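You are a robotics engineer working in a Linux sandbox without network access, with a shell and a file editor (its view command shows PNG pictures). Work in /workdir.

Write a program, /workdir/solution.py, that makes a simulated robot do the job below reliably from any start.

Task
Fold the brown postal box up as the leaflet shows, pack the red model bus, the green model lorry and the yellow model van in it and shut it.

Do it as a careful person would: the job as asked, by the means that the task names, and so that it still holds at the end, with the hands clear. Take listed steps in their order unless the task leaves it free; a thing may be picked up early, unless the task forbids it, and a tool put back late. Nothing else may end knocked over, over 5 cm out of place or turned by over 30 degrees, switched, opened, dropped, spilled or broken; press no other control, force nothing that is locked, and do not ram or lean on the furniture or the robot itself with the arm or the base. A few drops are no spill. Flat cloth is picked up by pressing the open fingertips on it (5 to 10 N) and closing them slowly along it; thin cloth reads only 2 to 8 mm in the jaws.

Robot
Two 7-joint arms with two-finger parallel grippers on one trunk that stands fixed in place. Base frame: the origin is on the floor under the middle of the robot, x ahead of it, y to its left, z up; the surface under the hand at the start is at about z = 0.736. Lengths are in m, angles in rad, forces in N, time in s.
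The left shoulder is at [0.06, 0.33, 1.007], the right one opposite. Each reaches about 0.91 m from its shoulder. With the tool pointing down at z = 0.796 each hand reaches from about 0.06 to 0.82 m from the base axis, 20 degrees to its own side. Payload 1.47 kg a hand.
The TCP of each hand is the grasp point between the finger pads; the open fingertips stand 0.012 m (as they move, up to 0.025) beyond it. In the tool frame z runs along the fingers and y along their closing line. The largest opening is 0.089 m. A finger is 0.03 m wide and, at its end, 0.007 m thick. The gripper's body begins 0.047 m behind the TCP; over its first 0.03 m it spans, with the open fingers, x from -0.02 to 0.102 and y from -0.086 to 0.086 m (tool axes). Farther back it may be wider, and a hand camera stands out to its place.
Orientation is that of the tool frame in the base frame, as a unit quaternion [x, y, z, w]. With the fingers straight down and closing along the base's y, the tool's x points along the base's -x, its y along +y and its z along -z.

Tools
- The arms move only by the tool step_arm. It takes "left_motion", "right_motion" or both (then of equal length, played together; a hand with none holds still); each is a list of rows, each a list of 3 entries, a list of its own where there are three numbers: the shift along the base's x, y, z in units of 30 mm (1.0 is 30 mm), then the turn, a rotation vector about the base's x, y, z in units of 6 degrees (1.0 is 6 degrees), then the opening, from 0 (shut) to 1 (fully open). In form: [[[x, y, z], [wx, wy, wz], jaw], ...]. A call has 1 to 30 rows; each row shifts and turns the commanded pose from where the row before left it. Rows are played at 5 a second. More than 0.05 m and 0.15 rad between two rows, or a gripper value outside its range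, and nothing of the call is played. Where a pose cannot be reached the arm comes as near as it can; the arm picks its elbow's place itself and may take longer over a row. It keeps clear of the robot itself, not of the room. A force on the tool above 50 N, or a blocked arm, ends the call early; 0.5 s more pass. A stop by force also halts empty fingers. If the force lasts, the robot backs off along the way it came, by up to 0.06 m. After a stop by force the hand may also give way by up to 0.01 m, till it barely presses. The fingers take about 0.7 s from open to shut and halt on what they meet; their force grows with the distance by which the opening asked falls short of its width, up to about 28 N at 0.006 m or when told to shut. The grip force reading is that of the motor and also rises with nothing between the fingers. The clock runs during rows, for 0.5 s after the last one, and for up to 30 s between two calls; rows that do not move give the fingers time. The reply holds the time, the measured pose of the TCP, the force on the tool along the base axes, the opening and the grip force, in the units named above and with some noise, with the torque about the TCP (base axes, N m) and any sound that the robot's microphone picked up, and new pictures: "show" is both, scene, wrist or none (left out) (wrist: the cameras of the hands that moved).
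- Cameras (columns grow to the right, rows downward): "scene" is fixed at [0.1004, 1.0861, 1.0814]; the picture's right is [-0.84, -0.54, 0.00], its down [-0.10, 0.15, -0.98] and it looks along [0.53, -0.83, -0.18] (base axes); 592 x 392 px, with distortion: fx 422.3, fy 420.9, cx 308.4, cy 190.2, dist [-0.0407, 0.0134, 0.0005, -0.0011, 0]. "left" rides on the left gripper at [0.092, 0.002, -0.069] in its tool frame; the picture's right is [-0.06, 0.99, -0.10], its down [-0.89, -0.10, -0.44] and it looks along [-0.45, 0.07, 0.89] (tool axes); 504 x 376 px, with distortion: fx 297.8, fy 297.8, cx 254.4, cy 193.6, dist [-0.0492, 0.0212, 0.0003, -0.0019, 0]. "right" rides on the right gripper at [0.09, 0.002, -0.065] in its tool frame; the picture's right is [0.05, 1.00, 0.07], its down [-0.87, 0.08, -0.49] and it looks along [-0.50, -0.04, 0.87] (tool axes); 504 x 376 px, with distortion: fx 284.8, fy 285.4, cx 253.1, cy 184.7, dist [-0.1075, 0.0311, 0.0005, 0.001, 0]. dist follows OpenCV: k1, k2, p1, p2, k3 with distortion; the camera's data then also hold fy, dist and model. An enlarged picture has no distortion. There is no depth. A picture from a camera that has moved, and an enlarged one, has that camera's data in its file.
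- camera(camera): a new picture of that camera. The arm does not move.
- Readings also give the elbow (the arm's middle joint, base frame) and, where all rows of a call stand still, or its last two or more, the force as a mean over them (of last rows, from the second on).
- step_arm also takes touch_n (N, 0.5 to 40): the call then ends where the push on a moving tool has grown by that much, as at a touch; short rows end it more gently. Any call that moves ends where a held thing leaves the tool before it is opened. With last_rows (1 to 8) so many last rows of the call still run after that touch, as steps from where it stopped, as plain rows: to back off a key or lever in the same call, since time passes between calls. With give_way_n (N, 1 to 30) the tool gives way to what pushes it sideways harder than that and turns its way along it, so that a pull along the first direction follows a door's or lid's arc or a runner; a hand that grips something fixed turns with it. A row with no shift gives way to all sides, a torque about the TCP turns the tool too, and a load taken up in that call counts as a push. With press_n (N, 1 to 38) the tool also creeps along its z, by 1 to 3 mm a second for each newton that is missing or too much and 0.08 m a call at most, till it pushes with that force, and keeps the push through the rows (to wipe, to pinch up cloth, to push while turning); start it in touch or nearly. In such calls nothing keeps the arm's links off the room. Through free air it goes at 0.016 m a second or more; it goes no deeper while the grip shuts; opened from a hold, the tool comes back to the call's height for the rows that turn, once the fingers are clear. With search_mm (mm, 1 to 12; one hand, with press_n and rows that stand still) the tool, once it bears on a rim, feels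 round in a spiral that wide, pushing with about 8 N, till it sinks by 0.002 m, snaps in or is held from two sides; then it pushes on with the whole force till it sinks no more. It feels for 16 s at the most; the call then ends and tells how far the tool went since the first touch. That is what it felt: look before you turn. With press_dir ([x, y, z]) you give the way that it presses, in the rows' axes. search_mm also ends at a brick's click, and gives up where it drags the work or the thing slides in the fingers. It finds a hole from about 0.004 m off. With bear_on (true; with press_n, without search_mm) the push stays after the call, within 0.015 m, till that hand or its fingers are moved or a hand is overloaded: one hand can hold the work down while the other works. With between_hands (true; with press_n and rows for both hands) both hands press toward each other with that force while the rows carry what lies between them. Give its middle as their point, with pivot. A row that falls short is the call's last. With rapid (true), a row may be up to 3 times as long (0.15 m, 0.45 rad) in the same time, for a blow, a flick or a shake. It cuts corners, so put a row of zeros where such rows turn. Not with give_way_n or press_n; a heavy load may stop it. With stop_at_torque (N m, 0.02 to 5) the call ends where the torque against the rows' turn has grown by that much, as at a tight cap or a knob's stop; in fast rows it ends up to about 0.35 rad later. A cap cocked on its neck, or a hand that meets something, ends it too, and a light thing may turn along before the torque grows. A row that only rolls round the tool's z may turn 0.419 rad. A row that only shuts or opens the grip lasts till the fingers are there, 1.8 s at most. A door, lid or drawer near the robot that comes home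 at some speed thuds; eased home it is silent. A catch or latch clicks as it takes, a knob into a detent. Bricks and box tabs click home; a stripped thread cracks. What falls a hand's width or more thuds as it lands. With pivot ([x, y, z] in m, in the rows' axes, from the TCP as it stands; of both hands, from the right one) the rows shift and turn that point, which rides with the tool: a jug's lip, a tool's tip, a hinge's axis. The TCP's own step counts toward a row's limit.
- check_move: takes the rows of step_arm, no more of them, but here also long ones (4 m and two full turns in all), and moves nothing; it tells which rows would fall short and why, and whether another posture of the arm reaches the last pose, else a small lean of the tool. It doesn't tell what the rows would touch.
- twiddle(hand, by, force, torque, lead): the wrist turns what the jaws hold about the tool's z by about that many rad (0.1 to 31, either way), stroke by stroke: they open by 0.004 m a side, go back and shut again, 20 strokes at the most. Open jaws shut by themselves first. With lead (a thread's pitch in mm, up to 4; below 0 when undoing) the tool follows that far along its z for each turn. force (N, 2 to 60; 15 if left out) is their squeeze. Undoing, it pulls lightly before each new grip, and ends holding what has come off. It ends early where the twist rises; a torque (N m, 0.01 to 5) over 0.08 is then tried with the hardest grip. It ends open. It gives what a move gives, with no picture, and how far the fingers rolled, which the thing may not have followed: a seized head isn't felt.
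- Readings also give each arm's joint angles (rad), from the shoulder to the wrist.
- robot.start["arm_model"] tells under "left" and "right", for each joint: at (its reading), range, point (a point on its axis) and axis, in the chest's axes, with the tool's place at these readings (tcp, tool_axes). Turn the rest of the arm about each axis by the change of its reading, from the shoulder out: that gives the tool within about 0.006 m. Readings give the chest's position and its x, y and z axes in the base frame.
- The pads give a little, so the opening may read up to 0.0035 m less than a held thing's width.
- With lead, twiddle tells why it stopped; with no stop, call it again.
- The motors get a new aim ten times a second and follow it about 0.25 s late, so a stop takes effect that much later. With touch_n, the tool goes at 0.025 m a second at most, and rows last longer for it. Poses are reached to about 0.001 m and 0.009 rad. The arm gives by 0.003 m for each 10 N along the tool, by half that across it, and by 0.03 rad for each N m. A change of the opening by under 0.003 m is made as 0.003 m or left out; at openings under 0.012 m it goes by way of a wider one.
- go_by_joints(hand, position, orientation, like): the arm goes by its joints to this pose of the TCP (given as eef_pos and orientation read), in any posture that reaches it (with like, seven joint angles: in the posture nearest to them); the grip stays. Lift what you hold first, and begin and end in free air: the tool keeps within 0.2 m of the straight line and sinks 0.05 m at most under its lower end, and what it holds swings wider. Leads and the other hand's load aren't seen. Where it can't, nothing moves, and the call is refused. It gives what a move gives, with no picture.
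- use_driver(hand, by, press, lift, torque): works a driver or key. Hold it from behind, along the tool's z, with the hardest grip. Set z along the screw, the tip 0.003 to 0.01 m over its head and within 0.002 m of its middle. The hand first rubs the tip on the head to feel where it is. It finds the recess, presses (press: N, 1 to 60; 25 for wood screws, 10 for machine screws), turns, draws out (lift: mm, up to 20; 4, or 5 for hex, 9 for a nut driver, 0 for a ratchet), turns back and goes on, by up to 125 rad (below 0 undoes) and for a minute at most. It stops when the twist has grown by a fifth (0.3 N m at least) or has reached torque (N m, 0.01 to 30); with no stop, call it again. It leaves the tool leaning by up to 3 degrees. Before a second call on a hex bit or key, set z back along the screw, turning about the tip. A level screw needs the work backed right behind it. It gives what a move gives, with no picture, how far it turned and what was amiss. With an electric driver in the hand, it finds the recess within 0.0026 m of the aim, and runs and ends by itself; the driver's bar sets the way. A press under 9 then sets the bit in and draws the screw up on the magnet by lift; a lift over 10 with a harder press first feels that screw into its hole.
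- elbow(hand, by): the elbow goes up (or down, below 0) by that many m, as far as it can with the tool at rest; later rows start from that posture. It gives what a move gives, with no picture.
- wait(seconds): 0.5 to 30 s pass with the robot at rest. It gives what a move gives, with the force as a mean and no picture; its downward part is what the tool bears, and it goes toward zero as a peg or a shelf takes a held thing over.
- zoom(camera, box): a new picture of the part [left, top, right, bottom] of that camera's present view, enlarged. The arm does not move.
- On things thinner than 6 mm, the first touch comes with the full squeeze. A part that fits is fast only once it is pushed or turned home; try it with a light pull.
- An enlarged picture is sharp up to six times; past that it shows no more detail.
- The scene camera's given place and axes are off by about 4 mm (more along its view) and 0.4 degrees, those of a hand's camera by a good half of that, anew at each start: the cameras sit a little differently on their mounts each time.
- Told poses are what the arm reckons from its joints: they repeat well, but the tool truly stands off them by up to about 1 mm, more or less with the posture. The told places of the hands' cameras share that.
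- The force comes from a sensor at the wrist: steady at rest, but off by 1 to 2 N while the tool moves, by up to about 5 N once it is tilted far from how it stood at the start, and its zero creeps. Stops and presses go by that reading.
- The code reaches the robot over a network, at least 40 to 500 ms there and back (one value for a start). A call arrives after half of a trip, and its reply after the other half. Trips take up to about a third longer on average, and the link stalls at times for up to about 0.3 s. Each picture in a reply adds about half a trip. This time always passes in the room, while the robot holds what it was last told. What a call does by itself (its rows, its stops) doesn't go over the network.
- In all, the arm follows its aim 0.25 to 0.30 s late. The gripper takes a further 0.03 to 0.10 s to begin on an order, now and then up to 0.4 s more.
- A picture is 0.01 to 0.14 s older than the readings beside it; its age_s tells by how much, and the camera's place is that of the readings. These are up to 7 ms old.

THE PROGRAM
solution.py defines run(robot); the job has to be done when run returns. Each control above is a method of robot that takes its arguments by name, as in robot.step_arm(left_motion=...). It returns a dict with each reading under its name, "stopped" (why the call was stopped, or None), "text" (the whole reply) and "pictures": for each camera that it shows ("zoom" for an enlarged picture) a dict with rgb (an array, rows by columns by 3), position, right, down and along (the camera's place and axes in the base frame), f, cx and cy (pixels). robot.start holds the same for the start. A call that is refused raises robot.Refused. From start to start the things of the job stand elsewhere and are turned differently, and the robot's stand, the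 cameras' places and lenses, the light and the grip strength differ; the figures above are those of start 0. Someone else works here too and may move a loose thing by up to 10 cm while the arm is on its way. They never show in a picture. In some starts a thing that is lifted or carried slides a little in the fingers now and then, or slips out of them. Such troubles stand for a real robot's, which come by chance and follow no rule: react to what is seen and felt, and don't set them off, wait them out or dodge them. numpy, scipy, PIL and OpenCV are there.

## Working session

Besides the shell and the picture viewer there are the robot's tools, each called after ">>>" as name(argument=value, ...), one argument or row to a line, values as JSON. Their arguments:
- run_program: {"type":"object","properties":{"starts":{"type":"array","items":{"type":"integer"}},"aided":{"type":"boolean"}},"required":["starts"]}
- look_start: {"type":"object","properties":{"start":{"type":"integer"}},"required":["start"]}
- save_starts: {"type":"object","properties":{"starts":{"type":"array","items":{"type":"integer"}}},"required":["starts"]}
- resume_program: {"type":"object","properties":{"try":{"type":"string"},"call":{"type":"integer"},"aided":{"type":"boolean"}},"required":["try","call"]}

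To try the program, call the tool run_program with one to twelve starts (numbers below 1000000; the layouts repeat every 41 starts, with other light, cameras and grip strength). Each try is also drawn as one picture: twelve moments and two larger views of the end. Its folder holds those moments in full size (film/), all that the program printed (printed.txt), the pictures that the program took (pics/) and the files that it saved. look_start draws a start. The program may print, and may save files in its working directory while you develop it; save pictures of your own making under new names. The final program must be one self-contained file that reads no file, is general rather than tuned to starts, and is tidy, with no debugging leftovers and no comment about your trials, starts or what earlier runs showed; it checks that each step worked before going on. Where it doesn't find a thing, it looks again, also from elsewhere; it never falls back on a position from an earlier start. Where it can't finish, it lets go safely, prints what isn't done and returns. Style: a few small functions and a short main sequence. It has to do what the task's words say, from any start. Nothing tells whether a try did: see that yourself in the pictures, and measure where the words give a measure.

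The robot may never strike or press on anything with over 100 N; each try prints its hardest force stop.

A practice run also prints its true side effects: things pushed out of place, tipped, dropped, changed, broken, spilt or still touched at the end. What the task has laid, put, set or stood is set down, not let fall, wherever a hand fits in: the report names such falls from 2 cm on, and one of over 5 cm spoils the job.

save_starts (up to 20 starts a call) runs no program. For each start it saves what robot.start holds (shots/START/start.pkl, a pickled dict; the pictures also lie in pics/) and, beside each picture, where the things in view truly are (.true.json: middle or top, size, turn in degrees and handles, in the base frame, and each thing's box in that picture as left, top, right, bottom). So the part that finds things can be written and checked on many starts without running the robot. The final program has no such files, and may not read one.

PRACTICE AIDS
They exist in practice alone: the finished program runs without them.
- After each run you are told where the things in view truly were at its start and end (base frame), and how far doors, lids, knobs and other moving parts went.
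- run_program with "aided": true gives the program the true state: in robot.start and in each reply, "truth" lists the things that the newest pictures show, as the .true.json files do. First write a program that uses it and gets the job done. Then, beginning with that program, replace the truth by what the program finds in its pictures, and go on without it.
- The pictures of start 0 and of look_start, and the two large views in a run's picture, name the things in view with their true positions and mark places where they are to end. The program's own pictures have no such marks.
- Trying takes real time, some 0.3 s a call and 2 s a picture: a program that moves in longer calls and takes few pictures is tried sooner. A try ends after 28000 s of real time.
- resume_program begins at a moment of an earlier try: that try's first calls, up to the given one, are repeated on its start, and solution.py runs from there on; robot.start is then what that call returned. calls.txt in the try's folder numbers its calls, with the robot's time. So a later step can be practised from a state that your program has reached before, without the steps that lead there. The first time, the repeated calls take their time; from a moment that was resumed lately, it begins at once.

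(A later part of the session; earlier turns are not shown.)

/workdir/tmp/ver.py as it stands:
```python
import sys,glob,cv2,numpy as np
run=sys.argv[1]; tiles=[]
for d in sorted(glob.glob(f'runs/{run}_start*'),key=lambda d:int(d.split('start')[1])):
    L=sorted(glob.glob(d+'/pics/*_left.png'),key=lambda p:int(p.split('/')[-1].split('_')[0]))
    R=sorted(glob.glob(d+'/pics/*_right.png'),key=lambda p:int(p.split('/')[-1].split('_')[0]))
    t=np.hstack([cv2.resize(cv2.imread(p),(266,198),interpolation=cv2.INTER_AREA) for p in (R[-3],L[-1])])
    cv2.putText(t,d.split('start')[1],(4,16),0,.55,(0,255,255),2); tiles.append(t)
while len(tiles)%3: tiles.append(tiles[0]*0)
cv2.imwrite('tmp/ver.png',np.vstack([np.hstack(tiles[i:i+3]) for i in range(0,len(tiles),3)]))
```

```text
truly, at the start (base frame, m): brown postal box middle [0.401, 0.238, 0.742], turned 6.0 degrees; red model bus middle [0.47, -0.027, 0.761], turned -117.0 degrees; brown postal box inside top [0.401, 0.24, 0.743], turned 6.0 degrees; green model lorry middle [0.355, -0.016, 0.76], turned -119.0 degrees; yellow model van middle [0.395, -0.044, 0.761], turned -137.0 degrees; model board middle [0.4, -0.032, 0.745], turned -98.0 degrees; brown postal box right back ear middle [0.501, 0.347, 0.742], turned to 0.0 degrees (shut 90.0, open 0.0); brown postal box right lid wing middle [0.48, 0.441, 0.742], turned to 0.0 degrees (shut 90.0, open 0.0); brown postal box back wall middle [0.39, 0.335, 0.742], turned to -0.0 degrees (shut 90.0, open 0.0); brown postal box lid middle [0.38, 0.426, 0.742], turned to 0.0 degrees (shut 90.0, open 0.0); brown postal box right side middle [0.512, 0.251, 0.742], turned to -0.0 degrees (shut 90.0, open 0.0); brown postal box inner wall middle [0.418, 0.085, 0.742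], turned to -0.0 degrees (shut 90.0, open 0.0); brown postal box lid flap middle [0.37, 0.513, 0.742], turned to 0.0 degrees (shut 90.0, open 0.0); brown postal box wall top middle [0.415, 0.113, 0.742], turned to -0.0 degrees (shut 90.0, open 0.0); brown postal box left lid wing middle [0.279, 0.418, 0.742], turned to 0.0 degrees (shut 90.0, open 0.0); postal box leaflet middle [0.776, 0.462, 0.873], turned -92.0 degrees
truly, at the end (base frame, m): brown postal box middle [0.428, 0.178, 0.742], turned -90.0 degrees; brown postal box left lid wing middle [0.43, 0.258, 0.771], turned to 97.7 degrees (shut 90.0, open 0.0); brown postal box lid middle [0.433, 0.178, 0.79], turned to 92.5 degrees (shut 90.0, open 0.0); brown postal box left side middle [0.427, 0.265, 0.768], turned to 89.5 degrees (shut 90.0, open 0.0); brown postal box right lid wing middle [0.431, 0.098, 0.771], turned to 97.0 degrees (shut 90.0, open 0.0); brown postal box right side middle [0.428, 0.091, 0.768], turned to 89.5 degrees (shut 90.0, open 0.0); brown postal box back wall middle [0.499, 0.178, 0.768], turned to 89.7 degrees (shut 90.0, open 0.0); brown postal box wall top middle [0.359, 0.178, 0.793], turned to 85.0 degrees (shut 90.0, open 0.0); model board middle [0.4, -0.032, 0.745], turned -98.0 degrees; brown postal box inner wall middle [0.363, 0.178, 0.768], turned to 94.1 degrees (shut 90.0, open 0.0); brown postal box lid flap middle [0.367, 0.178, 0.767], turned to 87.6 degrees (shut 90.0, open 0.0); brown postal box front wall middle [0.356, 0.178, 0.768], turned to 89.5 degrees (shut 90.0, open 0.0); postal box leaflet middle [0.778, 0.463, 0.873], turned -92.0 degrees; small yellow t-shirt middle [0.544, 0.655, 0.77], its own corners (two of the hem, then the upper outer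 ends) [[0.489, 0.641, 0.742], [0.504, 0.703, 0.742], [0.53, 0.751, 0.741], [0.588, 0.636, 0.741]], the middle of its top edge [0.534, 0.707, 0.773], 21% lying open
truly, parts that move: brown postal box right back ear turns from 90 (shut) to 0 (open) degrees: 0 at the start, -46.1 to 159.5 on the way, 89.6 at the end; brown postal box right lid wing turns from 90 (shut) to 0 (open) degrees: 0 at the start, 0 to 165.3 on the way, 97 at the end; brown postal box back wall turns from 90 (shut) to 0 (open) degrees: -0 at the start, -0.1 to 90.5 on the way, 89.7 at the end; brown postal box lid turns from 90 (shut) to 0 (open) degrees: 0 at the start, -0.5 to 92.5 on the way, 92.5 at the end; brown postal box right side turns from 90 (shut) to 0 (open) degrees: -0 at the start, -0 to 151.3 on the way, 89.5 at the end; brown postal box inner wall turns from 90 (shut) to 0 (open) degrees: -0 at the start, -0 to 144.3 on the way, 94.1 at the end; brown postal box lid flap turns from 90 (shut) to 0 (open) degrees: 0 at the start, 0 to 136.5 on the way, 87.6 at the end; brown postal box wall top turns from 90 (shut) to 0 (open) degrees: -0 at the start, -1.7 to 86.6 on the way, 85 at the end

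start 4124: the program ran to its end; ended at 877 s after 382 calls; force stops 0; side effects: none; picture: runs/065_start4124/film.png
truly, at the start (base frame, m): brown postal box middle [0.572, 0.155, 0.735], turned -87.0 degrees; red model bus middle [0.422, -0.133, 0.753], turned -94.0 degrees; brown postal box inside top [0.574, 0.155, 0.737], turned -87.0 degrees; green model lorry middle [0.473, -0.162, 0.753], turned 81.0 degrees; yellow model van middle [0.54, -0.132, 0.754], turned -126.0 degrees; model board middle [0.489, -0.154, 0.738], turned 90.0 degrees; brown postal box wall top middle [0.446, 0.148, 0.735], turned to -0.0 degrees (shut 90.0, open 0.0); brown postal box inner wall middle [0.418, 0.146, 0.735], turned to -0.0 degrees (shut 90.0, open 0.0); brown postal box front wall middle [0.475, 0.149, 0.735], turned to -0.0 degrees (shut 90.0, open 0.0); light tent light switch middle [0.424, -0.446, 0.838], turned to -10.0 degrees (shut -10.0, open 10.0); brown postal box right front ear middle [0.481, 0.037, 0.735], turned to -0.0 degrees (shut 90.0, open 0.0); brown postal box left front ear middle [0.468, 0.261, 0.735], turned to -0.0 degrees (shut 90.0, open 0.0); brown postal box right side middle [0.578, 0.043, 0.735], turned to -0.0 degrees (shut 90.0, open 0.0); brown postal box left side middle [0.566, 0.267, 0.735], turned to -0.0 degrees (shut 90.0, open 0.0); brown postal box back wall middle [0.669, 0.16, 0.735], turned to -0.0 degrees (shut 90.0, open 0.0); brown postal box right back ear middle [0.675, 0.048, 0.735], turned to 0.0 degrees (shut 90.0, open 0.0)
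truly, at the end (base frame, m): brown postal box left lid wing middle [0.406, 0.209, 0.764], turned to 98.3 degrees (shut 90.0, open 0.0); brown postal box right lid wing middle [0.404, 0.05, 0.764], turned to 96.7 degrees (shut 90.0, open 0.0); brown postal box left side middle [0.403, 0.216, 0.761], turned to 89.4 degrees (shut 90.0, open 0.0); brown postal box right side middle [0.401, 0.043, 0.761], turned to 89.4 degrees (shut 90.0, open 0.0); brown postal box lid middle [0.407, 0.13, 0.784], turned to 92.1 degrees (shut 90.0, open 0.0); brown postal box back wall middle [0.474, 0.129, 0.761], turned to 90.0 degrees (shut 90.0, open 0.0); brown postal box wall top middle [0.334, 0.13, 0.786], turned to 86.0 degrees (shut 90.0, open 0.0); brown postal box lid flap middle [0.341, 0.13, 0.76], turned to 88.1 degrees (shut 90.0, open 0.0); brown postal box inner wall middle [0.338, 0.13, 0.761], turned to 93.2 degrees (shut 90.0, open 0.0); brown postal box front wall middle [0.331, 0.13, 0.761], turned to 89.4 degrees (shut 90.0, open 0.0); model board middle [0.489, -0.154, 0.738], turned 90.0 degrees
truly, parts that move: brown postal box wall top turns from 90 (shut) to 0 (open) degrees: -0 at the start, -1.8 to 87.3 on the way, 86 at the end; brown postal box inner wall turns from 90 (shut) to 0 (open) degrees: -0 at the start, -0 to 146.4 on the way, 93.2 at the end; brown postal box front wall turns from 90 (shut) to 0 (open) degrees: -0 at the start, -0 to 90.6 on the way, 89.4 at the end; light tent light switch turns from -10 (shut) to 10 (open) degrees: -10 at the start, -10 to -10 on the way, -10 at the end; brown postal box right front ear turns from 90 (shut) to 0 (open) degrees: -0 at the start, -30.5 to 158.3 on the way, 89.6 at the end; brown postal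 box left front ear turns from 90 (shut) to 0 (open) degrees: -0 at the start, -36.1 to 158.7 on the way, 89.6 at the end; brown postal box right side turns from 90 (shut) to 0 (open) degrees: -0 at the start, -0 to 147.5 on the way, 89.4 at the end; brown postal box left side turns from 90 (shut) to 0 (open) degrees: -0 at the start, -0 to 148.8 on the way, 89.4 at the end

start 4127: the program ran to its end; ended at 985 s after 381 calls; force stops 0; side effects: none; picture: runs/065_start4127/film.png
truly, at the start (base frame, m): brown postal box middle [0.502, 0.291, 0.748], turned -126.0 degrees; red model bus middle [0.316, -0.098, 0.765], turned -93.0 degrees; brown postal box inside top [0.504, 0.29, 0.749], turned -126.0 degrees; green model lorry middle [0.383, -0.073, 0.766], turned 119.0 degrees; yellow model van middle [0.438, -0.108, 0.765], turned -99.0 degrees; model board middle [0.386, -0.09, 0.75], turned 90.0 degrees; brown postal box right front ear middle [0.358, 0.257, 0.748], turned to -0.0 degrees (shut 90.0, open 0.0); brown postal box right side middle [0.436, 0.2, 0.748], turned to -0.0 degrees (shut 90.0, open 0.0); brown postal box front wall middle [0.424, 0.348, 0.748], turned to -0.0 degrees (shut 90.0, open 0.0); brown postal box right lid wing middle [0.599, 0.096, 0.748], turned to 0.0 degrees (shut 90.0, open 0.0); brown postal box wall top middle [0.4, 0.365, 0.748], turned to -0.0 degrees (shut 90.0, open 0.0); brown postal box right back ear middle [0.515, 0.143, 0.748], turned to 0.0 degrees (shut 90.0, open 0.0); brown postal box inner wall middle [0.377, 0.381, 0.748], turned to -0.0 degrees (shut 90.0, open 0.0); brown postal box back wall middle [0.581, 0.233, 0.748], turned to -0.0 degrees (shut 90.0, open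 0.0); brown postal box left front ear middle [0.489, 0.438, 0.748], turned to -0.0 degrees (shut 90.0, open 0.0); brown postal box left side middle [0.568, 0.381, 0.748], turned to -0.0 degrees (shut 90.0, open 0.0)
truly, at the end (base frame, m): brown postal box right lid wing middle [0.419, 0.058, 0.777], turned to 99.8 degrees (shut 90.0, open 0.0); brown postal box left lid wing middle [0.417, 0.217, 0.777], turned to 96.8 degrees (shut 90.0, open 0.0); brown postal box right side middle [0.416, 0.05, 0.773], turned to 89.5 degrees (shut 90.0, open 0.0); brown postal box left side middle [0.414, 0.224, 0.773], turned to 89.7 degrees (shut 90.0, open 0.0); brown postal box lid middle [0.42, 0.137, 0.796], turned to 92.4 degrees (shut 90.0, open 0.0); brown postal box back wall middle [0.487, 0.138, 0.773], turned to 89.8 degrees (shut 90.0, open 0.0); brown postal box wall top middle [0.347, 0.136, 0.799], turned to 85.9 degrees (shut 90.0, open 0.0); brown postal box lid flap middle [0.354, 0.136, 0.772], turned to 87.7 degrees (shut 90.0, open 0.0); brown postal box inner wall middle [0.35, 0.136, 0.774], turned to 93.2 degrees (shut 90.0, open 0.0); brown postal box front wall middle [0.343, 0.136, 0.773], turned to 89.4 degrees (shut 90.0, open 0.0); model board middle [0.385, -0.09, 0.75], turned 90.0 degrees
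truly, parts that move: brown postal box right front ear turns from 90 (shut) to 0 (open) degrees: -0 at the start, -54.4 to 156.3 on the way, 89.6 at the end; brown postal box right side turns from 90 (shut) to 0 (open) degrees: -0 at the start, -0 to 153.6 on the way, 89.5 at the end; brown postal box front wall turns from 90 (shut) to 0 (open) degrees: -0 at the start, -0 to 90.6 on the way, 89.4 at the end; brown postal box right lid wing turns from 90 (shut) to 0 (open) degrees: 0 at the start, 0 to 169.8 on the way, 99.8 at the end; brown postal box wall top turns from 90 (shut) to 0 (open) degrees: -0 at the start, -0.5 to 87.1 on the way, 85.9 at the end; brown postal box right back ear turns from 90 (shut) to 0 (open) degrees: 0 at the start, -54.4 to 159.4 on the way, 89.6 at the end; brown postal box inner wall turns from 90 (shut) to 0 (open) degrees: -0 at the start, -0 to 141.4 on the way, 93.2 at the end; brown postal box back wall turns from 90 (shut) to 0 (open) degrees: -0 at the start, -0.1 to 90.5 on the way, 89.8 at the end

start 4129: the program ran to its end; ended at 1047 s after 409 calls; force stops 0; side effects: none; picture: runs/065_start4129/film.png
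truly, at the start (base frame, m): brown postal box middle [0.437, 0.216, 0.733], turned -89.0 degrees; red model bus middle [0.379, -0.11, 0.752], turned -100.0 degrees; brown postal box inside top [0.438, 0.216, 0.734], turned -89.0 degrees; green model lorry middle [0.45, -0.128, 0.752], turned 63.0 degrees; yellow model van middle [0.333, -0.073, 0.752], turned -106.0 degrees; model board middle [0.38, -0.091, 0.736], turned -119.0 degrees; light tent light switch middle [0.432, -0.366, 0.835], turned to -10.0 degrees (shut -10.0, open 10.0); brown postal box left side middle [0.435, 0.328, 0.733], turned to -0.0 degrees (shut 90.0, open 0.0); brown postal box back wall middle [0.534, 0.218, 0.733], turned to -0.0 degrees (shut 90.0, open 0.0); brown postal box left back ear middle [0.531, 0.33, 0.733], turned to 0.0 degrees (shut 90.0, open 0.0); brown postal box front wall middle [0.339, 0.214, 0.733], turned to -0.0 degrees (shut 90.0, open 0.0); brown postal box left front ear middle [0.337, 0.326, 0.733], turned to -0.0 degrees (shut 90.0, open 0.0); brown postal box wall top middle [0.311, 0.214, 0.733], turned to -0.0 degrees (shut 90.0, open 0.0); brown postal box right side middle [0.439, 0.104, 0.733], turned to -0.0 degrees (shut 90.0, open 0.0); brown postal box right front ear middle [0.341, 0.102, 0.733], turned to -0.0 degrees (shut 90.0, open 0.0); brown postal box lid middle [0.626, 0.219, 0.733], turned to 0.0 degrees (shut 90.0, open 0.0)
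truly, at the end (base frame, m): brown postal box middle [0.425, 0.152, 0.733], turned -90.0 degrees; brown postal box left lid wing middle [0.428, 0.231, 0.762], turned to 99.1 degrees (shut 90.0, open 0.0); brown postal box right lid wing middle [0.428, 0.072, 0.762], turned to 95.5 degrees (shut 90.0, open 0.0); brown postal box left side middle [0.425, 0.239, 0.758], turned to 89.5 degrees (shut 90.0, open 0.0); brown postal box right side middle [0.425, 0.065, 0.758], turned to 89.5 degrees (shut 90.0, open 0.0); brown postal box lid middle [0.43, 0.152, 0.781], turned to 92.6 degrees (shut 90.0, open 0.0); brown postal box back wall middle [0.497, 0.152, 0.758], turned to 89.9 degrees (shut 90.0, open 0.0); brown postal box wall top middle [0.357, 0.152, 0.784], turned to 86.5 degrees (shut 90.0, open 0.0); brown postal box inner wall middle [0.36, 0.152, 0.759], turned to 92.7 degrees (shut 90.0, open 0.0); brown postal box lid flap middle [0.364, 0.152, 0.757], turned to 87.6 degrees (shut 90.0, open 0.0); brown postal box front wall middle [0.353, 0.152, 0.758], turned to 89.4 degrees (shut 90.0, open 0.0); model board middle [0.38, -0.091, 0.736], turned -119.0 degrees; light tent light switch middle [0.434, -0.368, 0.835], turned to -10.0 degrees (shut -10.0, open 10.0); postal box leaflet middle [0.7, 0.61, 0.864], turned -83.0 degrees
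truly, parts that move: light tent light switch turns from -10 (shut) to 10 (open) degrees: -10 at the start, -10 to -10 on the way, -10 at the end; brown postal box left side turns from 90 (shut) to 0 (open) degrees: -0 at the start, -0 to 150 on the way, 89.5 at the end; brown postal box back wall turns from 90 (shut) to 0 (open) degrees: -0 at the start, -0.1 to 90.5 on the way, 89.9 at the end; brown postal box left back ear turns from 90 (shut) to 0 (open) degrees: 0 at the start, -41 to 159.1 on the way, 89.6 at the end; brown postal box front wall turns from 90 (shut) to 0 (open) degrees: -0 at the start, -0 to 90.6 on the way, 89.4 at the end; brown postal box left front ear turns from 90 (shut) to 0 (open) degrees: -0 at the start, -41 to 161.8 on the way, 89.6 at the end; brown postal box wall top turns from 90 (shut) to 0 (open) degrees: -0 at the start, -0.8 to 87.7 on the way, 86.5 at the end; brown postal box right side turns from 90 (shut) to 0 (open) degrees: -0 at the start, -0 to 152.5 on the way, 89.5 at the end
A step was broken off: stopped in row 18 (right hand): the arm was blocked (forearm on something outside); the commanded pose is now the measured one.

start 4135: the program ran to its end; ended at 1125 s after 513 calls; force stops 0; side effects: none; picture: runs/065_start4135/film.png
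truly, at the start (base frame, m): brown postal box middle [0.495, 0.128, 0.738], turned 60.0 degrees; red model bus middle [0.396, -0.155, 0.756], turned -9.0 degrees; brown postal box inside top [0.494, 0.129, 0.739], turned 60.0 degrees; green model lorry middle [0.313, -0.236, 0.756], turned -132.0 degrees; yellow model van middle [0.355, -0.195, 0.756], turned -51.0 degrees; brown postal box back wall middle [0.411, 0.176, 0.738], turned to -0.0 degrees (shut 90.0, open 0.0); model board middle [0.351, -0.199, 0.741], turned -46.0 degrees; brown postal box left back ear middle [0.356, 0.078, 0.738], turned to 0.0 degrees (shut 90.0, open 0.0); brown postal box left side middle [0.44, 0.03, 0.738], turned to -0.0 degrees (shut 90.0, open 0.0); brown postal box right back ear middle [0.467, 0.273, 0.738], turned to 0.0 degrees (shut 90.0, open 0.0); brown postal box lid middle [0.331, 0.221, 0.738], turned to 0.0 degrees (shut 90.0, open 0.0); brown postal box right side middle [0.551, 0.225, 0.738], turned to -0.0 degrees (shut 90.0, open 0.0); brown postal box front wall middle [0.58, 0.08, 0.738], turned to -0.0 degrees (shut 90.0, open 0.0); brown postal box left lid wing middle [0.278, 0.135, 0.738], turned to 0.0 degrees (shut 90.0, open 0.0); brown postal box right lid wing middle [0.378, 0.311, 0.738], turned to 0.0 degrees (shut 90.0, open 0.0); brown postal box left front ear middle [0.525, -0.018, 0.738], turned to -0.0 degrees (shut 90.0, open 0.0)
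truly, at the end (base frame, m): brown postal box middle [0.365, -0.008, 0.741], turned 90.0 degrees; red model bus middle [0.373, -0.048, 0.755], turned -176.0 degrees; brown postal box inside top [0.363, -0.008, 0.743], turned 90.0 degrees; green model lorry middle [0.361, 0.091, 0.748], turned 0.0 degrees; yellow model van middle [0.367, 0.035, 0.753], turned -180.0 degrees; brown postal box wall top middle [0.434, -0.006, 0.793], turned to 86.8 degrees (shut 90.0, open 0.0); brown postal box left side middle [0.365, -0.094, 0.771], turned to 89.4 degrees (shut 90.0, open 0.0); brown postal box right side middle [0.365, 0.079, 0.763], turned to 91.5 degrees (shut 90.0, open 0.0); brown postal box inner wall middle [0.43, -0.007, 0.768], turned to 92.4 degrees (shut 90.0, open 0.0); brown postal box left back ear middle [0.294, -0.066, 0.77], turned to 84.2 degrees (shut 90.0, open 0.0); brown postal box front wall middle [0.437, -0.007, 0.767], turned to 89.5 degrees (shut 90.0, open 0.0); brown postal box left lid wing middle [0.199, -0.085, 0.822], turned to 97.3 degrees (shut 90.0, open 0.0); brown postal box right back ear middle [0.295, 0.05, 0.764], turned to 87.7 degrees (shut 90.0, open 0.0); brown postal box right lid wing middle [0.198, 0.074, 0.815], turned to 96.9 degrees (shut 90.0, open 0.0); model board middle [0.351, -0.199, 0.741], turned -46.0 degrees; brown postal box back wall middle [0.271, -0.008, 0.754], turned to 30.6 degrees (shut 90.0, open 0.0)
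truly, parts that move: brown postal box back wall turns from 90 (shut) to 0 (open) degrees: -0 at the start, -0.8 to 82.2 on the way, 30.6 at the end; brown postal box left back ear turns from 90 (shut) to 0 (open) degrees: 0 at the start, -38.8 to 159 on the way, 84.2 at the end; brown postal box left side turns from 90 (shut) to 0 (open) degrees: -0 at the start, -0 to 149.5 on the way, 89.4 at the end; brown postal box right back ear turns from 90 (shut) to 0 (open) degrees: 0 at the start, -49.7 to 160.4 on the way, 87.7 at the end; brown postal box lid turns from 90 (shut) to 0 (open) degrees: 0 at the start, -1 to 10.7 on the way, -1 at the end; brown postal box right side turns from 90 (shut) to 0 (open) degrees: -0 at the start, -0 to 152.2 on the way, 91.5 at the end; brown postal box front wall turns from 90 (shut) to 0 (open) degrees: -0 at the start, -0 to 90.6 on the way, 89.5 at the end; brown postal box left lid wing turns from 90 (shut) to 0 (open) degrees: 0 at the start, 0 to 166.5 on the way, 97.3 at the end
A step was broken off: the bus is not in the grip.
A step was broken off: the lorry has slipped out.
A step was broken off: something is in the way beside the lorry.
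Not done: packing and shutting the box, because the box is not found.

start 4140: the program ran to its end; ended at 951 s after 417 calls; force stops 1, the hardest at 50 N; side effects: none; picture: runs/065_start4140/film.png
truly, at the start (base frame, m): brown postal box middle [0.393, 0.163, 0.742], turned -110.0 degrees; red model bus middle [0.36, -0.206, 0.76], turned 175.0 degrees; brown postal box inside top [0.395, 0.162, 0.743], turned -110.0 degrees; green model lorry middle [0.364, -0.084, 0.762], turned -6.0 degrees; yellow model van middle [0.38, -0.147, 0.761], turned 133.0 degrees; brown postal box left side middle [0.432, 0.268, 0.742], turned to -0.0 degrees (shut 90.0, open 0.0); brown postal box left back ear middle [0.523, 0.234, 0.742], turned to 0.0 degrees (shut 90.0, open 0.0); brown postal box back wall middle [0.485, 0.129, 0.742], turned to -0.0 degrees (shut 90.0, open 0.0); brown postal box left front ear middle [0.341, 0.302, 0.742], turned to -0.0 degrees (shut 90.0, open 0.0); model board middle [0.363, -0.153, 0.745], turned -20.0 degrees; brown postal box left lid wing middle [0.609, 0.191, 0.742], turned to 0.0 degrees (shut 90.0, open 0.0); brown postal box front wall middle [0.302, 0.196, 0.742], turned to -0.0 degrees (shut 90.0, open 0.0); brown postal box lid middle [0.571, 0.097, 0.742], turned to 0.0 degrees (shut 90.0, open 0.0); brown postal box wall top middle [0.275, 0.206, 0.742], turned to -0.0 degrees (shut 90.0, open 0.0); brown postal box inner wall middle [0.248, 0.216, 0.742], turned to -0.0 degrees (shut 90.0, open 0.0); brown postal box right side middle [0.354, 0.057, 0.742], turned to -0.0 degrees (shut 90.0, open 0.0)
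truly, at the end (base frame, m): brown postal box right lid wing middle [0.375, 0.028, 0.771], turned to 98.2 degrees (shut 90.0, open 0.0); brown postal box left lid wing middle [0.375, 0.187, 0.771], turned to 97.0 degrees (shut 90.0, open 0.0); brown postal box right side middle [0.372, 0.021, 0.768], turned to 89.5 degrees (shut 90.0, open 0.0); brown postal box left side middle [0.373, 0.194, 0.768], turned to 89.8 degrees (shut 90.0, open 0.0); brown postal box lid middle [0.378, 0.108, 0.79], turned to 92.5 degrees (shut 90.0, open 0.0); brown postal box back wall middle [0.444, 0.107, 0.768], turned to 89.8 degrees (shut 90.0, open 0.0); brown postal box wall top middle [0.304, 0.108, 0.793], turned to 85.1 degrees (shut 90.0, open 0.0); brown postal box inner wall middle [0.308, 0.108, 0.768], turned to 94.0 degrees (shut 90.0, open 0.0); brown postal box lid flap middle [0.311, 0.108, 0.767], turned to 87.6 degrees (shut 90.0, open 0.0); brown postal box front wall middle [0.301, 0.108, 0.768], turned to 89.5 degrees (shut 90.0, open 0.0); model board middle [0.364, -0.153, 0.745], turned -20.0 degrees
truly, parts that move: brown postal box left side turns from 90 (shut) to 0 (open) degrees: -0 at the start, -0 to 149.6 on the way, 89.8 at the end; brown postal box left back ear turns from 90 (shut) to 0 (open) degrees: 0 at the start, -39.2 to 159.2 on the way, 89.6 at the end; brown postal box back wall turns from 90 (shut) to 0 (open) degrees: -0 at the start, -0.4 to 90.5 on the way, 89.8 at the end; brown postal box left front ear turns from 90 (shut) to 0 (open) degrees: -0 at the start, -39.2 to 161.8 on the way, 89.6 at the end; brown postal box left lid wing turns from 90 (shut) to 0 (open) degrees: 0 at the start, 0 to 165.4 on the way, 97 at the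 end; brown postal box front wall turns from 90 (shut) to 0 (open) degrees: -0 at the start, -0 to 90.6 on the way, 89.5 at the end; brown postal box lid turns from 90 (shut) to 0 (open) degrees: 0 at the start, -0.5 to 92.5 on the way, 92.5 at the end; brown postal box wall top turns from 90 (shut) to 0 (open) degrees: -0 at the start, -1.8 to 86.5 on the way, 85.1 at the end
A step was broken off: stopped in row 2 (right hand): the force on the tool passed its limit at 50 N (the readings are from after the stop); the commanded pose is now the measured one.
```

```bash
cd /workdir && python3 tmp/ver.py 065 && cat runs/065_start4135/printed.txt && ls runs/065_start4135 && wc -l src/*.py
```

```text
A step was broken off: the bus is not in the grip.
A step was broken off: the lorry has slipped out.
A step was broken off: something is in the way beside the lorry.
Not done: packing and shutting the box, because the box is not found.
calls.txt
film
film.png
pics
printed.txt
solution.py
   57 src/a_head.py
  180 src/b_arms.py
   76 src/c_box.py
  134 src/d_see.py
   34 src/e_map.py
   99 src/f_plan.py
  138 src/g_look.py
  164 src/h_fold.py
  214 src/i_pack.py
   56 src/j_shut.py
   58 src/z_main.py
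 1210 total
```

```bash
cd /workdir && cat src/a_head.py src/b_arms.py src/c_box.py
```

```text
"""Folds the postal box, packs the three models in it and shuts it.

Lengths are in mm and angles in degrees. The box's frame lies on the table under the middle of its
floor, with X toward the lid and Y to the left. A hand's pose is [x, y, z, yaw, lean x, lean y, gap]:
the point between its fingertips, its turn, the way its wrist leans, and its opening.
"""
import re
from collections import namedtuple
from contextlib import suppress
from itertools import product

import cv2
import numpy as np
from scipy import ndimage
from scipy.optimize import least_squares
from scipy.spatial.transform import Rotation

SIDE = {'left': 1, 'right': -1}
OTHER = {'left': 'right', 'right': 'left'}
SHOULDER = {hand: np.array([60, 330 * s]) for hand, s in SIDE.items()}
FULL_GAP = 88.8


class Failed(Exception):
    """A step did not work."""


class TooFar(Failed):
    """An arm fell short of its pose."""


def require(condition, message):
    if not condition:
        raise Failed(message)


def attempt(step, arms, *args):
    """Does a step and tells whether it ran through; if not, the hands let go of what they hold."""
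    try:
        step(arms, *args)
        return True
    except Failed as trouble:
        print(f'A step was broken off: {trouble}.')
        arms.loosen()
        return False


def cos_sin(angle):
    return np.cos(np.radians(angle)), np.sin(np.radians(angle))


def turned(xy, angle):
    """Plane vectors turned about the vertical; vectors and angles broadcast."""
    (c, s), (x, y) = cos_sin(angle), np.moveaxis(np.asarray(xy, float), -1, 0)
    return np.stack([c * x - s * y, s * x + c * y], -1)


# ---------------------------------------------------------------- the arms

def tool_axes(pose):
    lean = Rotation.from_rotvec([-pose[5], pose[4], 0], degrees=True)
    return (lean * Rotation.from_euler('z', pose[3], degrees=True)).as_matrix() * [-1, 1, -1]


def finger_reach(pose):
    """From the TCP to the fingertips, which swing on links."""
    return tool_axes(pose)[:, 2] * (np.sqrt(55 ** 2 - (pose[6] / 2 - 9) ** 2) - 30.2)


def give(hand, xy):
    """How many mm the arm gives for each newton with which it presses down there."""
    return np.linalg.norm(xy - SHOULDER[hand]) / 1100


def plain_posture(hand, pose, tucked=False):
    """Rough joint angles for a pose, with the elbow up and the wrist free to turn a full round outward."""
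    x, y = pose[:2] - SHOULDER[hand]
    swing, stretch = -SIDE[hand] * np.arctan2(y, x), np.interp(np.hypot(x, y), [300, 700], [-.4, .9])
    joints = np.array([swing, stretch, 0, 2 - stretch, 0, 1.2, swing + np.radians(SIDE[hand] * pose[3] - 180)])
    # The right forearm bulges toward the light tent, so that elbow is tucked in for a long reach ahead.
    tucked = tucked or hand == 'right' and stretch > .6 and swing < .6
    return joints + tucked * np.array([.43, .1, -.75, 0, .7, .1, -.3])


def shifted(pose, xy=(0, 0), z=0):
    return pose + [*xy, z, 0, 0, 0, 0]


def with_gap(pose, gap):
    return np.append(pose[:6], gap)


def no_lower(pose, z):
    return shifted(pose, z=max(z - pose[2], 0))


class Arms:
    """Moves the hands through poses and keeps the newest readings."""

    def __init__(self, robot):
        self.robot, self.last = robot, robot.start
        self.aim = {hand: np.zeros(7) for hand in SIDE}
        self.aim = {hand: self.measured(hand) for hand in SIDE}
        self.mounts = {hand: np.zeros(6) for hand in SIDE}
        self.pressing, self.clicks = set(), 0

    def measured(self, hand):
        axes = Rotation.from_quat(self.last[f'{hand}_orientation']).as_matrix()
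        up = -axes[:, 2]
        lean = up[:2] * np.degrees(np.arccos(min(up[2], 1))) / max(np.hypot(*up[:2]), 1e-9)
        pose = np.array([0, 0, 0, self.aim[hand][3], *lean, self.last[f'{hand}_width'] * 1000])
        rest = tool_axes(pose).T @ axes
        pose[3] -= np.degrees(np.arctan2(rest[1, 0], rest[0, 0]))
        pose[:3] = np.array(self.last[f'{hand}_eef_pos']) * 1000 + finger_reach(pose)
        return pose

    def force(self, hand):
        return np.array(self.last[f'{hand}_ft_force'])

    def grips(self, hand):
        return self.measured(hand)[6] > self.aim[hand][6] + 1.2

    def aim_here(self, hand):
        pose = self.measured(hand)
        aim = with_gap(pose, self.aim[hand][6])
        aim[:3] += finger_reach(aim) - finger_reach(pose)
        self.aim[hand] = aim

    def row(self, hand, pose):
        old, self.aim[hand] = self.aim[hand], pose
        shift = pose[:3] - finger_reach(pose) - old[:3] + finger_reach(old)
        turn = Rotation.from_matrix(tool_axes(pose) @ tool_axes(old).T).as_rotvec(degrees=True)
        return [(shift / 30).tolist(), (turn / 6).tolist(), float(np.clip(pose[6] / FULL_GAP, 0, 1))]

    def in_steps(self, ways, step):
        legs = max(map(len, ways.values()))
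        corners = np.array([[self.aim[hand], *way, *[way[-1]] * (legs - len(way))] for hand, way in ways.items()])
        runs = []
        for a, b in zip(corners.swapaxes(0, 1), corners.swapaxes(0, 1)[1:]):
            shift, turn, gap = (np.linalg.norm(part, axis=1).max() for part in np.split(b - a, (3, 6), 1))
            rows = int(np.ceil(max(1, shift / step, turn / 7.5, gap / min(20, 2 * step))))
            runs.append(np.linspace(a, b, rows + 1)[1:])
        return np.concatenate(runs)

    def move(self, ways, step=30, **options):
        """Takes the hands together through their poses, step mm a row. Returns False if a touch ended it."""
        poses = self.in_steps(ways, step)
        for _ in range(len(poses) // 30 + 5):
            rows = {f'{hand}_motion': [self.row(hand, pose) for pose in poses[:30, i]] for i, hand in enumerate(ways)}
            self.last = self.robot.step_arm(**rows, **options)
            self.clicks += str(self.last.get('heard')).count('click')
            stop, done = self.last['stopped'], 30
            if stop or 'out of reach' in self.last['text']:
                short = max(np.linalg.norm((self.measured(hand) - self.aim[hand])[:3]) for hand in ways)
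                for hand in SIDE if stop else ways:
                    self.aim_here(hand)
                if short > 15 and not stop:
                    raise TooFar('a pose is out of reach')
            if stop and 'as much as was asked' in stop:
                return False
            if stop:
                require('left the tool' in stop, stop)
                done = int(re.search(r'\d+', stop).group()) - 1
            poses = poses[done:]
            if not len(poses):
                return True
        raise Failed('the arms keep stopping')

    def go(self, hand, *way, **options):
        return self.move({hand: way}, **options)

    def press(self, hand, force, xy=(0, 0), rows=3):
        """Presses straight down, and goes on pressing until the hand is moved."""
        self.go(hand, *[shifted(self.aim[hand], xy)] * rows, press_n=force, press_dir=[0, 0, -1], bear_on=True)
        self.pressing.add(hand)

    def ease_off(self, hand):
        pose = self.measured(hand)
        pose[[2, 6]] = self.aim[hand][[2, 6]]
        self.pressing.discard(hand)
        self.go(hand, shifted(pose, z=14), shifted(pose, z=30), step=8)
        self.aim_here(hand)

    def hop(self, z, goals):
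        """Takes the hands up to the height z and across to above their goals."""
        for hand in self.pressing & set(goals):
            self.ease_off(hand)
        starts, ends = ({hand: no_lower(poses[hand], z) for hand in SIDE} for poses in (self.aim, self.aim | goals))
        # The wrists turn at whichever end the hands are farther apart, so that their cameras clear each other.
        close, apart = sorted((starts, ends), key=lambda poses: np.linalg.norm((poses['left'] - poses['right'])[:2]))
        between = {hand: np.where(np.arange(7) == 3, close[hand], apart[hand]) for hand in goals}
        with suppress(TooFar):
            self.move({hand: [starts[hand], between[hand], ends[hand]] for hand in goals})
        if not all(np.allclose(self.aim[hand], ends[hand]) for hand in goals):
            self.move({hand: [ends[hand]] for hand in goals})
        if 'right' in goals:
            self.mind_elbow('right')

    def loosen(self):
        """Lowers what a hand grips until it is borne, and opens that hand."""
        for hand in set(SIDE) - self.pressing:
            if self.grips(hand):
                with suppress(Failed):
                    self.go(hand, shifted(self.aim[hand], z=-120), step=4, touch_n=3)
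                self.go(hand, *[with_gap(self.aim[hand], self.measured(hand)[6] + 16)] * 2)

    def withdraw(self):
        with suppress(Failed, self.robot.Refused):
            for hand in SIDE:
                self.aim_here(hand)
            self.loosen()
            self.hop(900, dict(self.aim))

    def untwist(self, hand, pose, tucked=False):
        """Goes to the pose in the arm's plain posture."""
        self.last = self.robot.go_by_joints(
            hand=hand, position=((pose[:3] - finger_reach(pose)) / 1000).tolist(),
            orientation=Rotation.from_matrix(tool_axes(pose)).as_quat().tolist(),
            like=plain_posture(hand, pose, tucked).tolist())
        self.aim[hand] = pose
        if self.last['stopped']:
            self.aim_here(hand)
            raise Failed(self.last['stopped'])

    def mind_elbow(self, hand):
        """Brings the elbow back if it has wandered."""
        if abs(self.last[f'{hand}_joint angles'][2] - plain_posture(hand, self.aim[hand])[2]) > .3:
            with suppress(self.robot.Refused):
                self.untwist(hand, self.aim[hand])

    def wait(self, seconds):
        self.last = self.robot.wait(seconds=seconds)

    def pictures(self, hands=SIDE):
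        return [Picture(hand, self.robot.camera(camera=hand)['pictures'][hand]) for hand in hands]


# ---------------------------------------------------------------- the box

def both_ways(*left_half):
    return [*left_half, *((x, -y) for x, y in reversed(left_half))]


def box_pattern():
    """For each panel: the panel it hangs on, its crease's point nearest the origin, its flat outline."""
    panels = {
        'floor': (None, (71.5, 0), both_ways((-71.5, 86.5), (71.5, 86.5))),
        'front wall': ('floor', (-71.5, 0), both_ways((-71.5, 88), (-122.5, 88))),
        'wall top': ('front wall', (-122.5, 0), both_ways((-122.5, 88), (-129.5, 83.5))),
        'inner wall': ('wall top', (-129.5, 0),
                       both_ways((-129.5, 83.5), (-177, 80.5), (-177, 65), (-180, 63), (-180, 31), (-177, 29))),
        'back wall': ('floor', (71.5, 0), both_ways((71.5, 86.5), (122.6, 86.5))),
        'lid': ('back wall', (122.6, 0), both_ways((122.6, 83), (255.7, 83))),
        'flap': ('lid', (255.7, 0), both_ways((255.7, 77), (298, 65.5))),
    }
    side = np.array([(-68.2, 86.5), (-68.2, 137), (68.2, 137), (68.2, 86.5)])
    ear = np.array([(68.2, 89.5), (68.2, 135.3), (107, 135.3), (127, 125.5), (127, 89.5)])
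    wing = np.array([(129, 82), (135, 95), (147, 107), (164.5, 119), (177, 124.5), (233, 124.5), (248, 82)])
    for name, s in SIDE.items():
        panels[f'{name} side'] = ('floor', (0, s * 86.5), side * (1, s))
        panels[f'{name} front ear'] = (f'{name} side', (-68.2, 0), ear * (-1, s))
        panels[f'{name} back ear'] = (f'{name} side', (68.2, 0), ear * (1, s))
        panels[f'{name} wing'] = ('lid', (0, s * 82), wing * (1, s))
    return panels


PANELS = box_pattern()


class Frame(dict):
    """A place on the table: x, y, z and yaw."""

    def point(self, local):
        local = np.asarray(local, float)
        return np.concatenate([turned(local[..., :2], self['yaw']), local[..., 2:]], -1) + [self[k] for k in 'xyz']

    def pose(self, local, yaw=0, lean=(0, 0), gap=0, pad=None):
        """A hand's pose. With pad, the fingertip on that side is at the point, not the middle of the gap."""
        pose = np.array([*self.point(local), yaw + self['yaw'], *turned(lean, self['yaw']), gap])
        if pad is not None:
            across = tool_axes(pose)[:, 1]
            pose[:3] -= across * gap / 2 * np.sign(across[:2] @ turned(pad, self['yaw']))
        return pose


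class Box(Frame):
    """The box's place and, under each panel's name, the angle of its crease.

    The floor's angle is below 0 while the box is rocked back onto its lid.
    """

    def folded(self, name, points):
        """Where points of the flat panel (z = 0 in the middle of the card) are now, in the base frame."""
        while name:
            hinge = np.array([*PANELS[name][1], 0.])
            axis = np.cross(hinge, [0, 0, 1]) / np.linalg.norm(hinge)
            points = Rotation.from_rotvec(axis * self[name], degrees=True).apply(points - hinge) + hinge
            name = PANELS[name][0]
        return self.point(points + [0, 0, 1.5])

    def face(self, name, eye):
        """The flat outline of the panel's face that is turned to the eye."""
        origin, above = self.folded(name, np.array([[0., 0, 0], [0, 0, 1]]))
        return np.insert(np.array(PANELS[name][2], float), 2, np.copysign(1.5, (eye - origin) @ (above - origin)), 1)

    def faces(self, eye):
        return [self.folded(name, self.face(name, eye)) for name in PANELS]

    def clear_height(self):
        """A height at which the fingertips pass over the box and the things beside it."""
        return max(self['z'] + 50, np.vstack(self.faces(0))[:, 2].max()) + 40
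```

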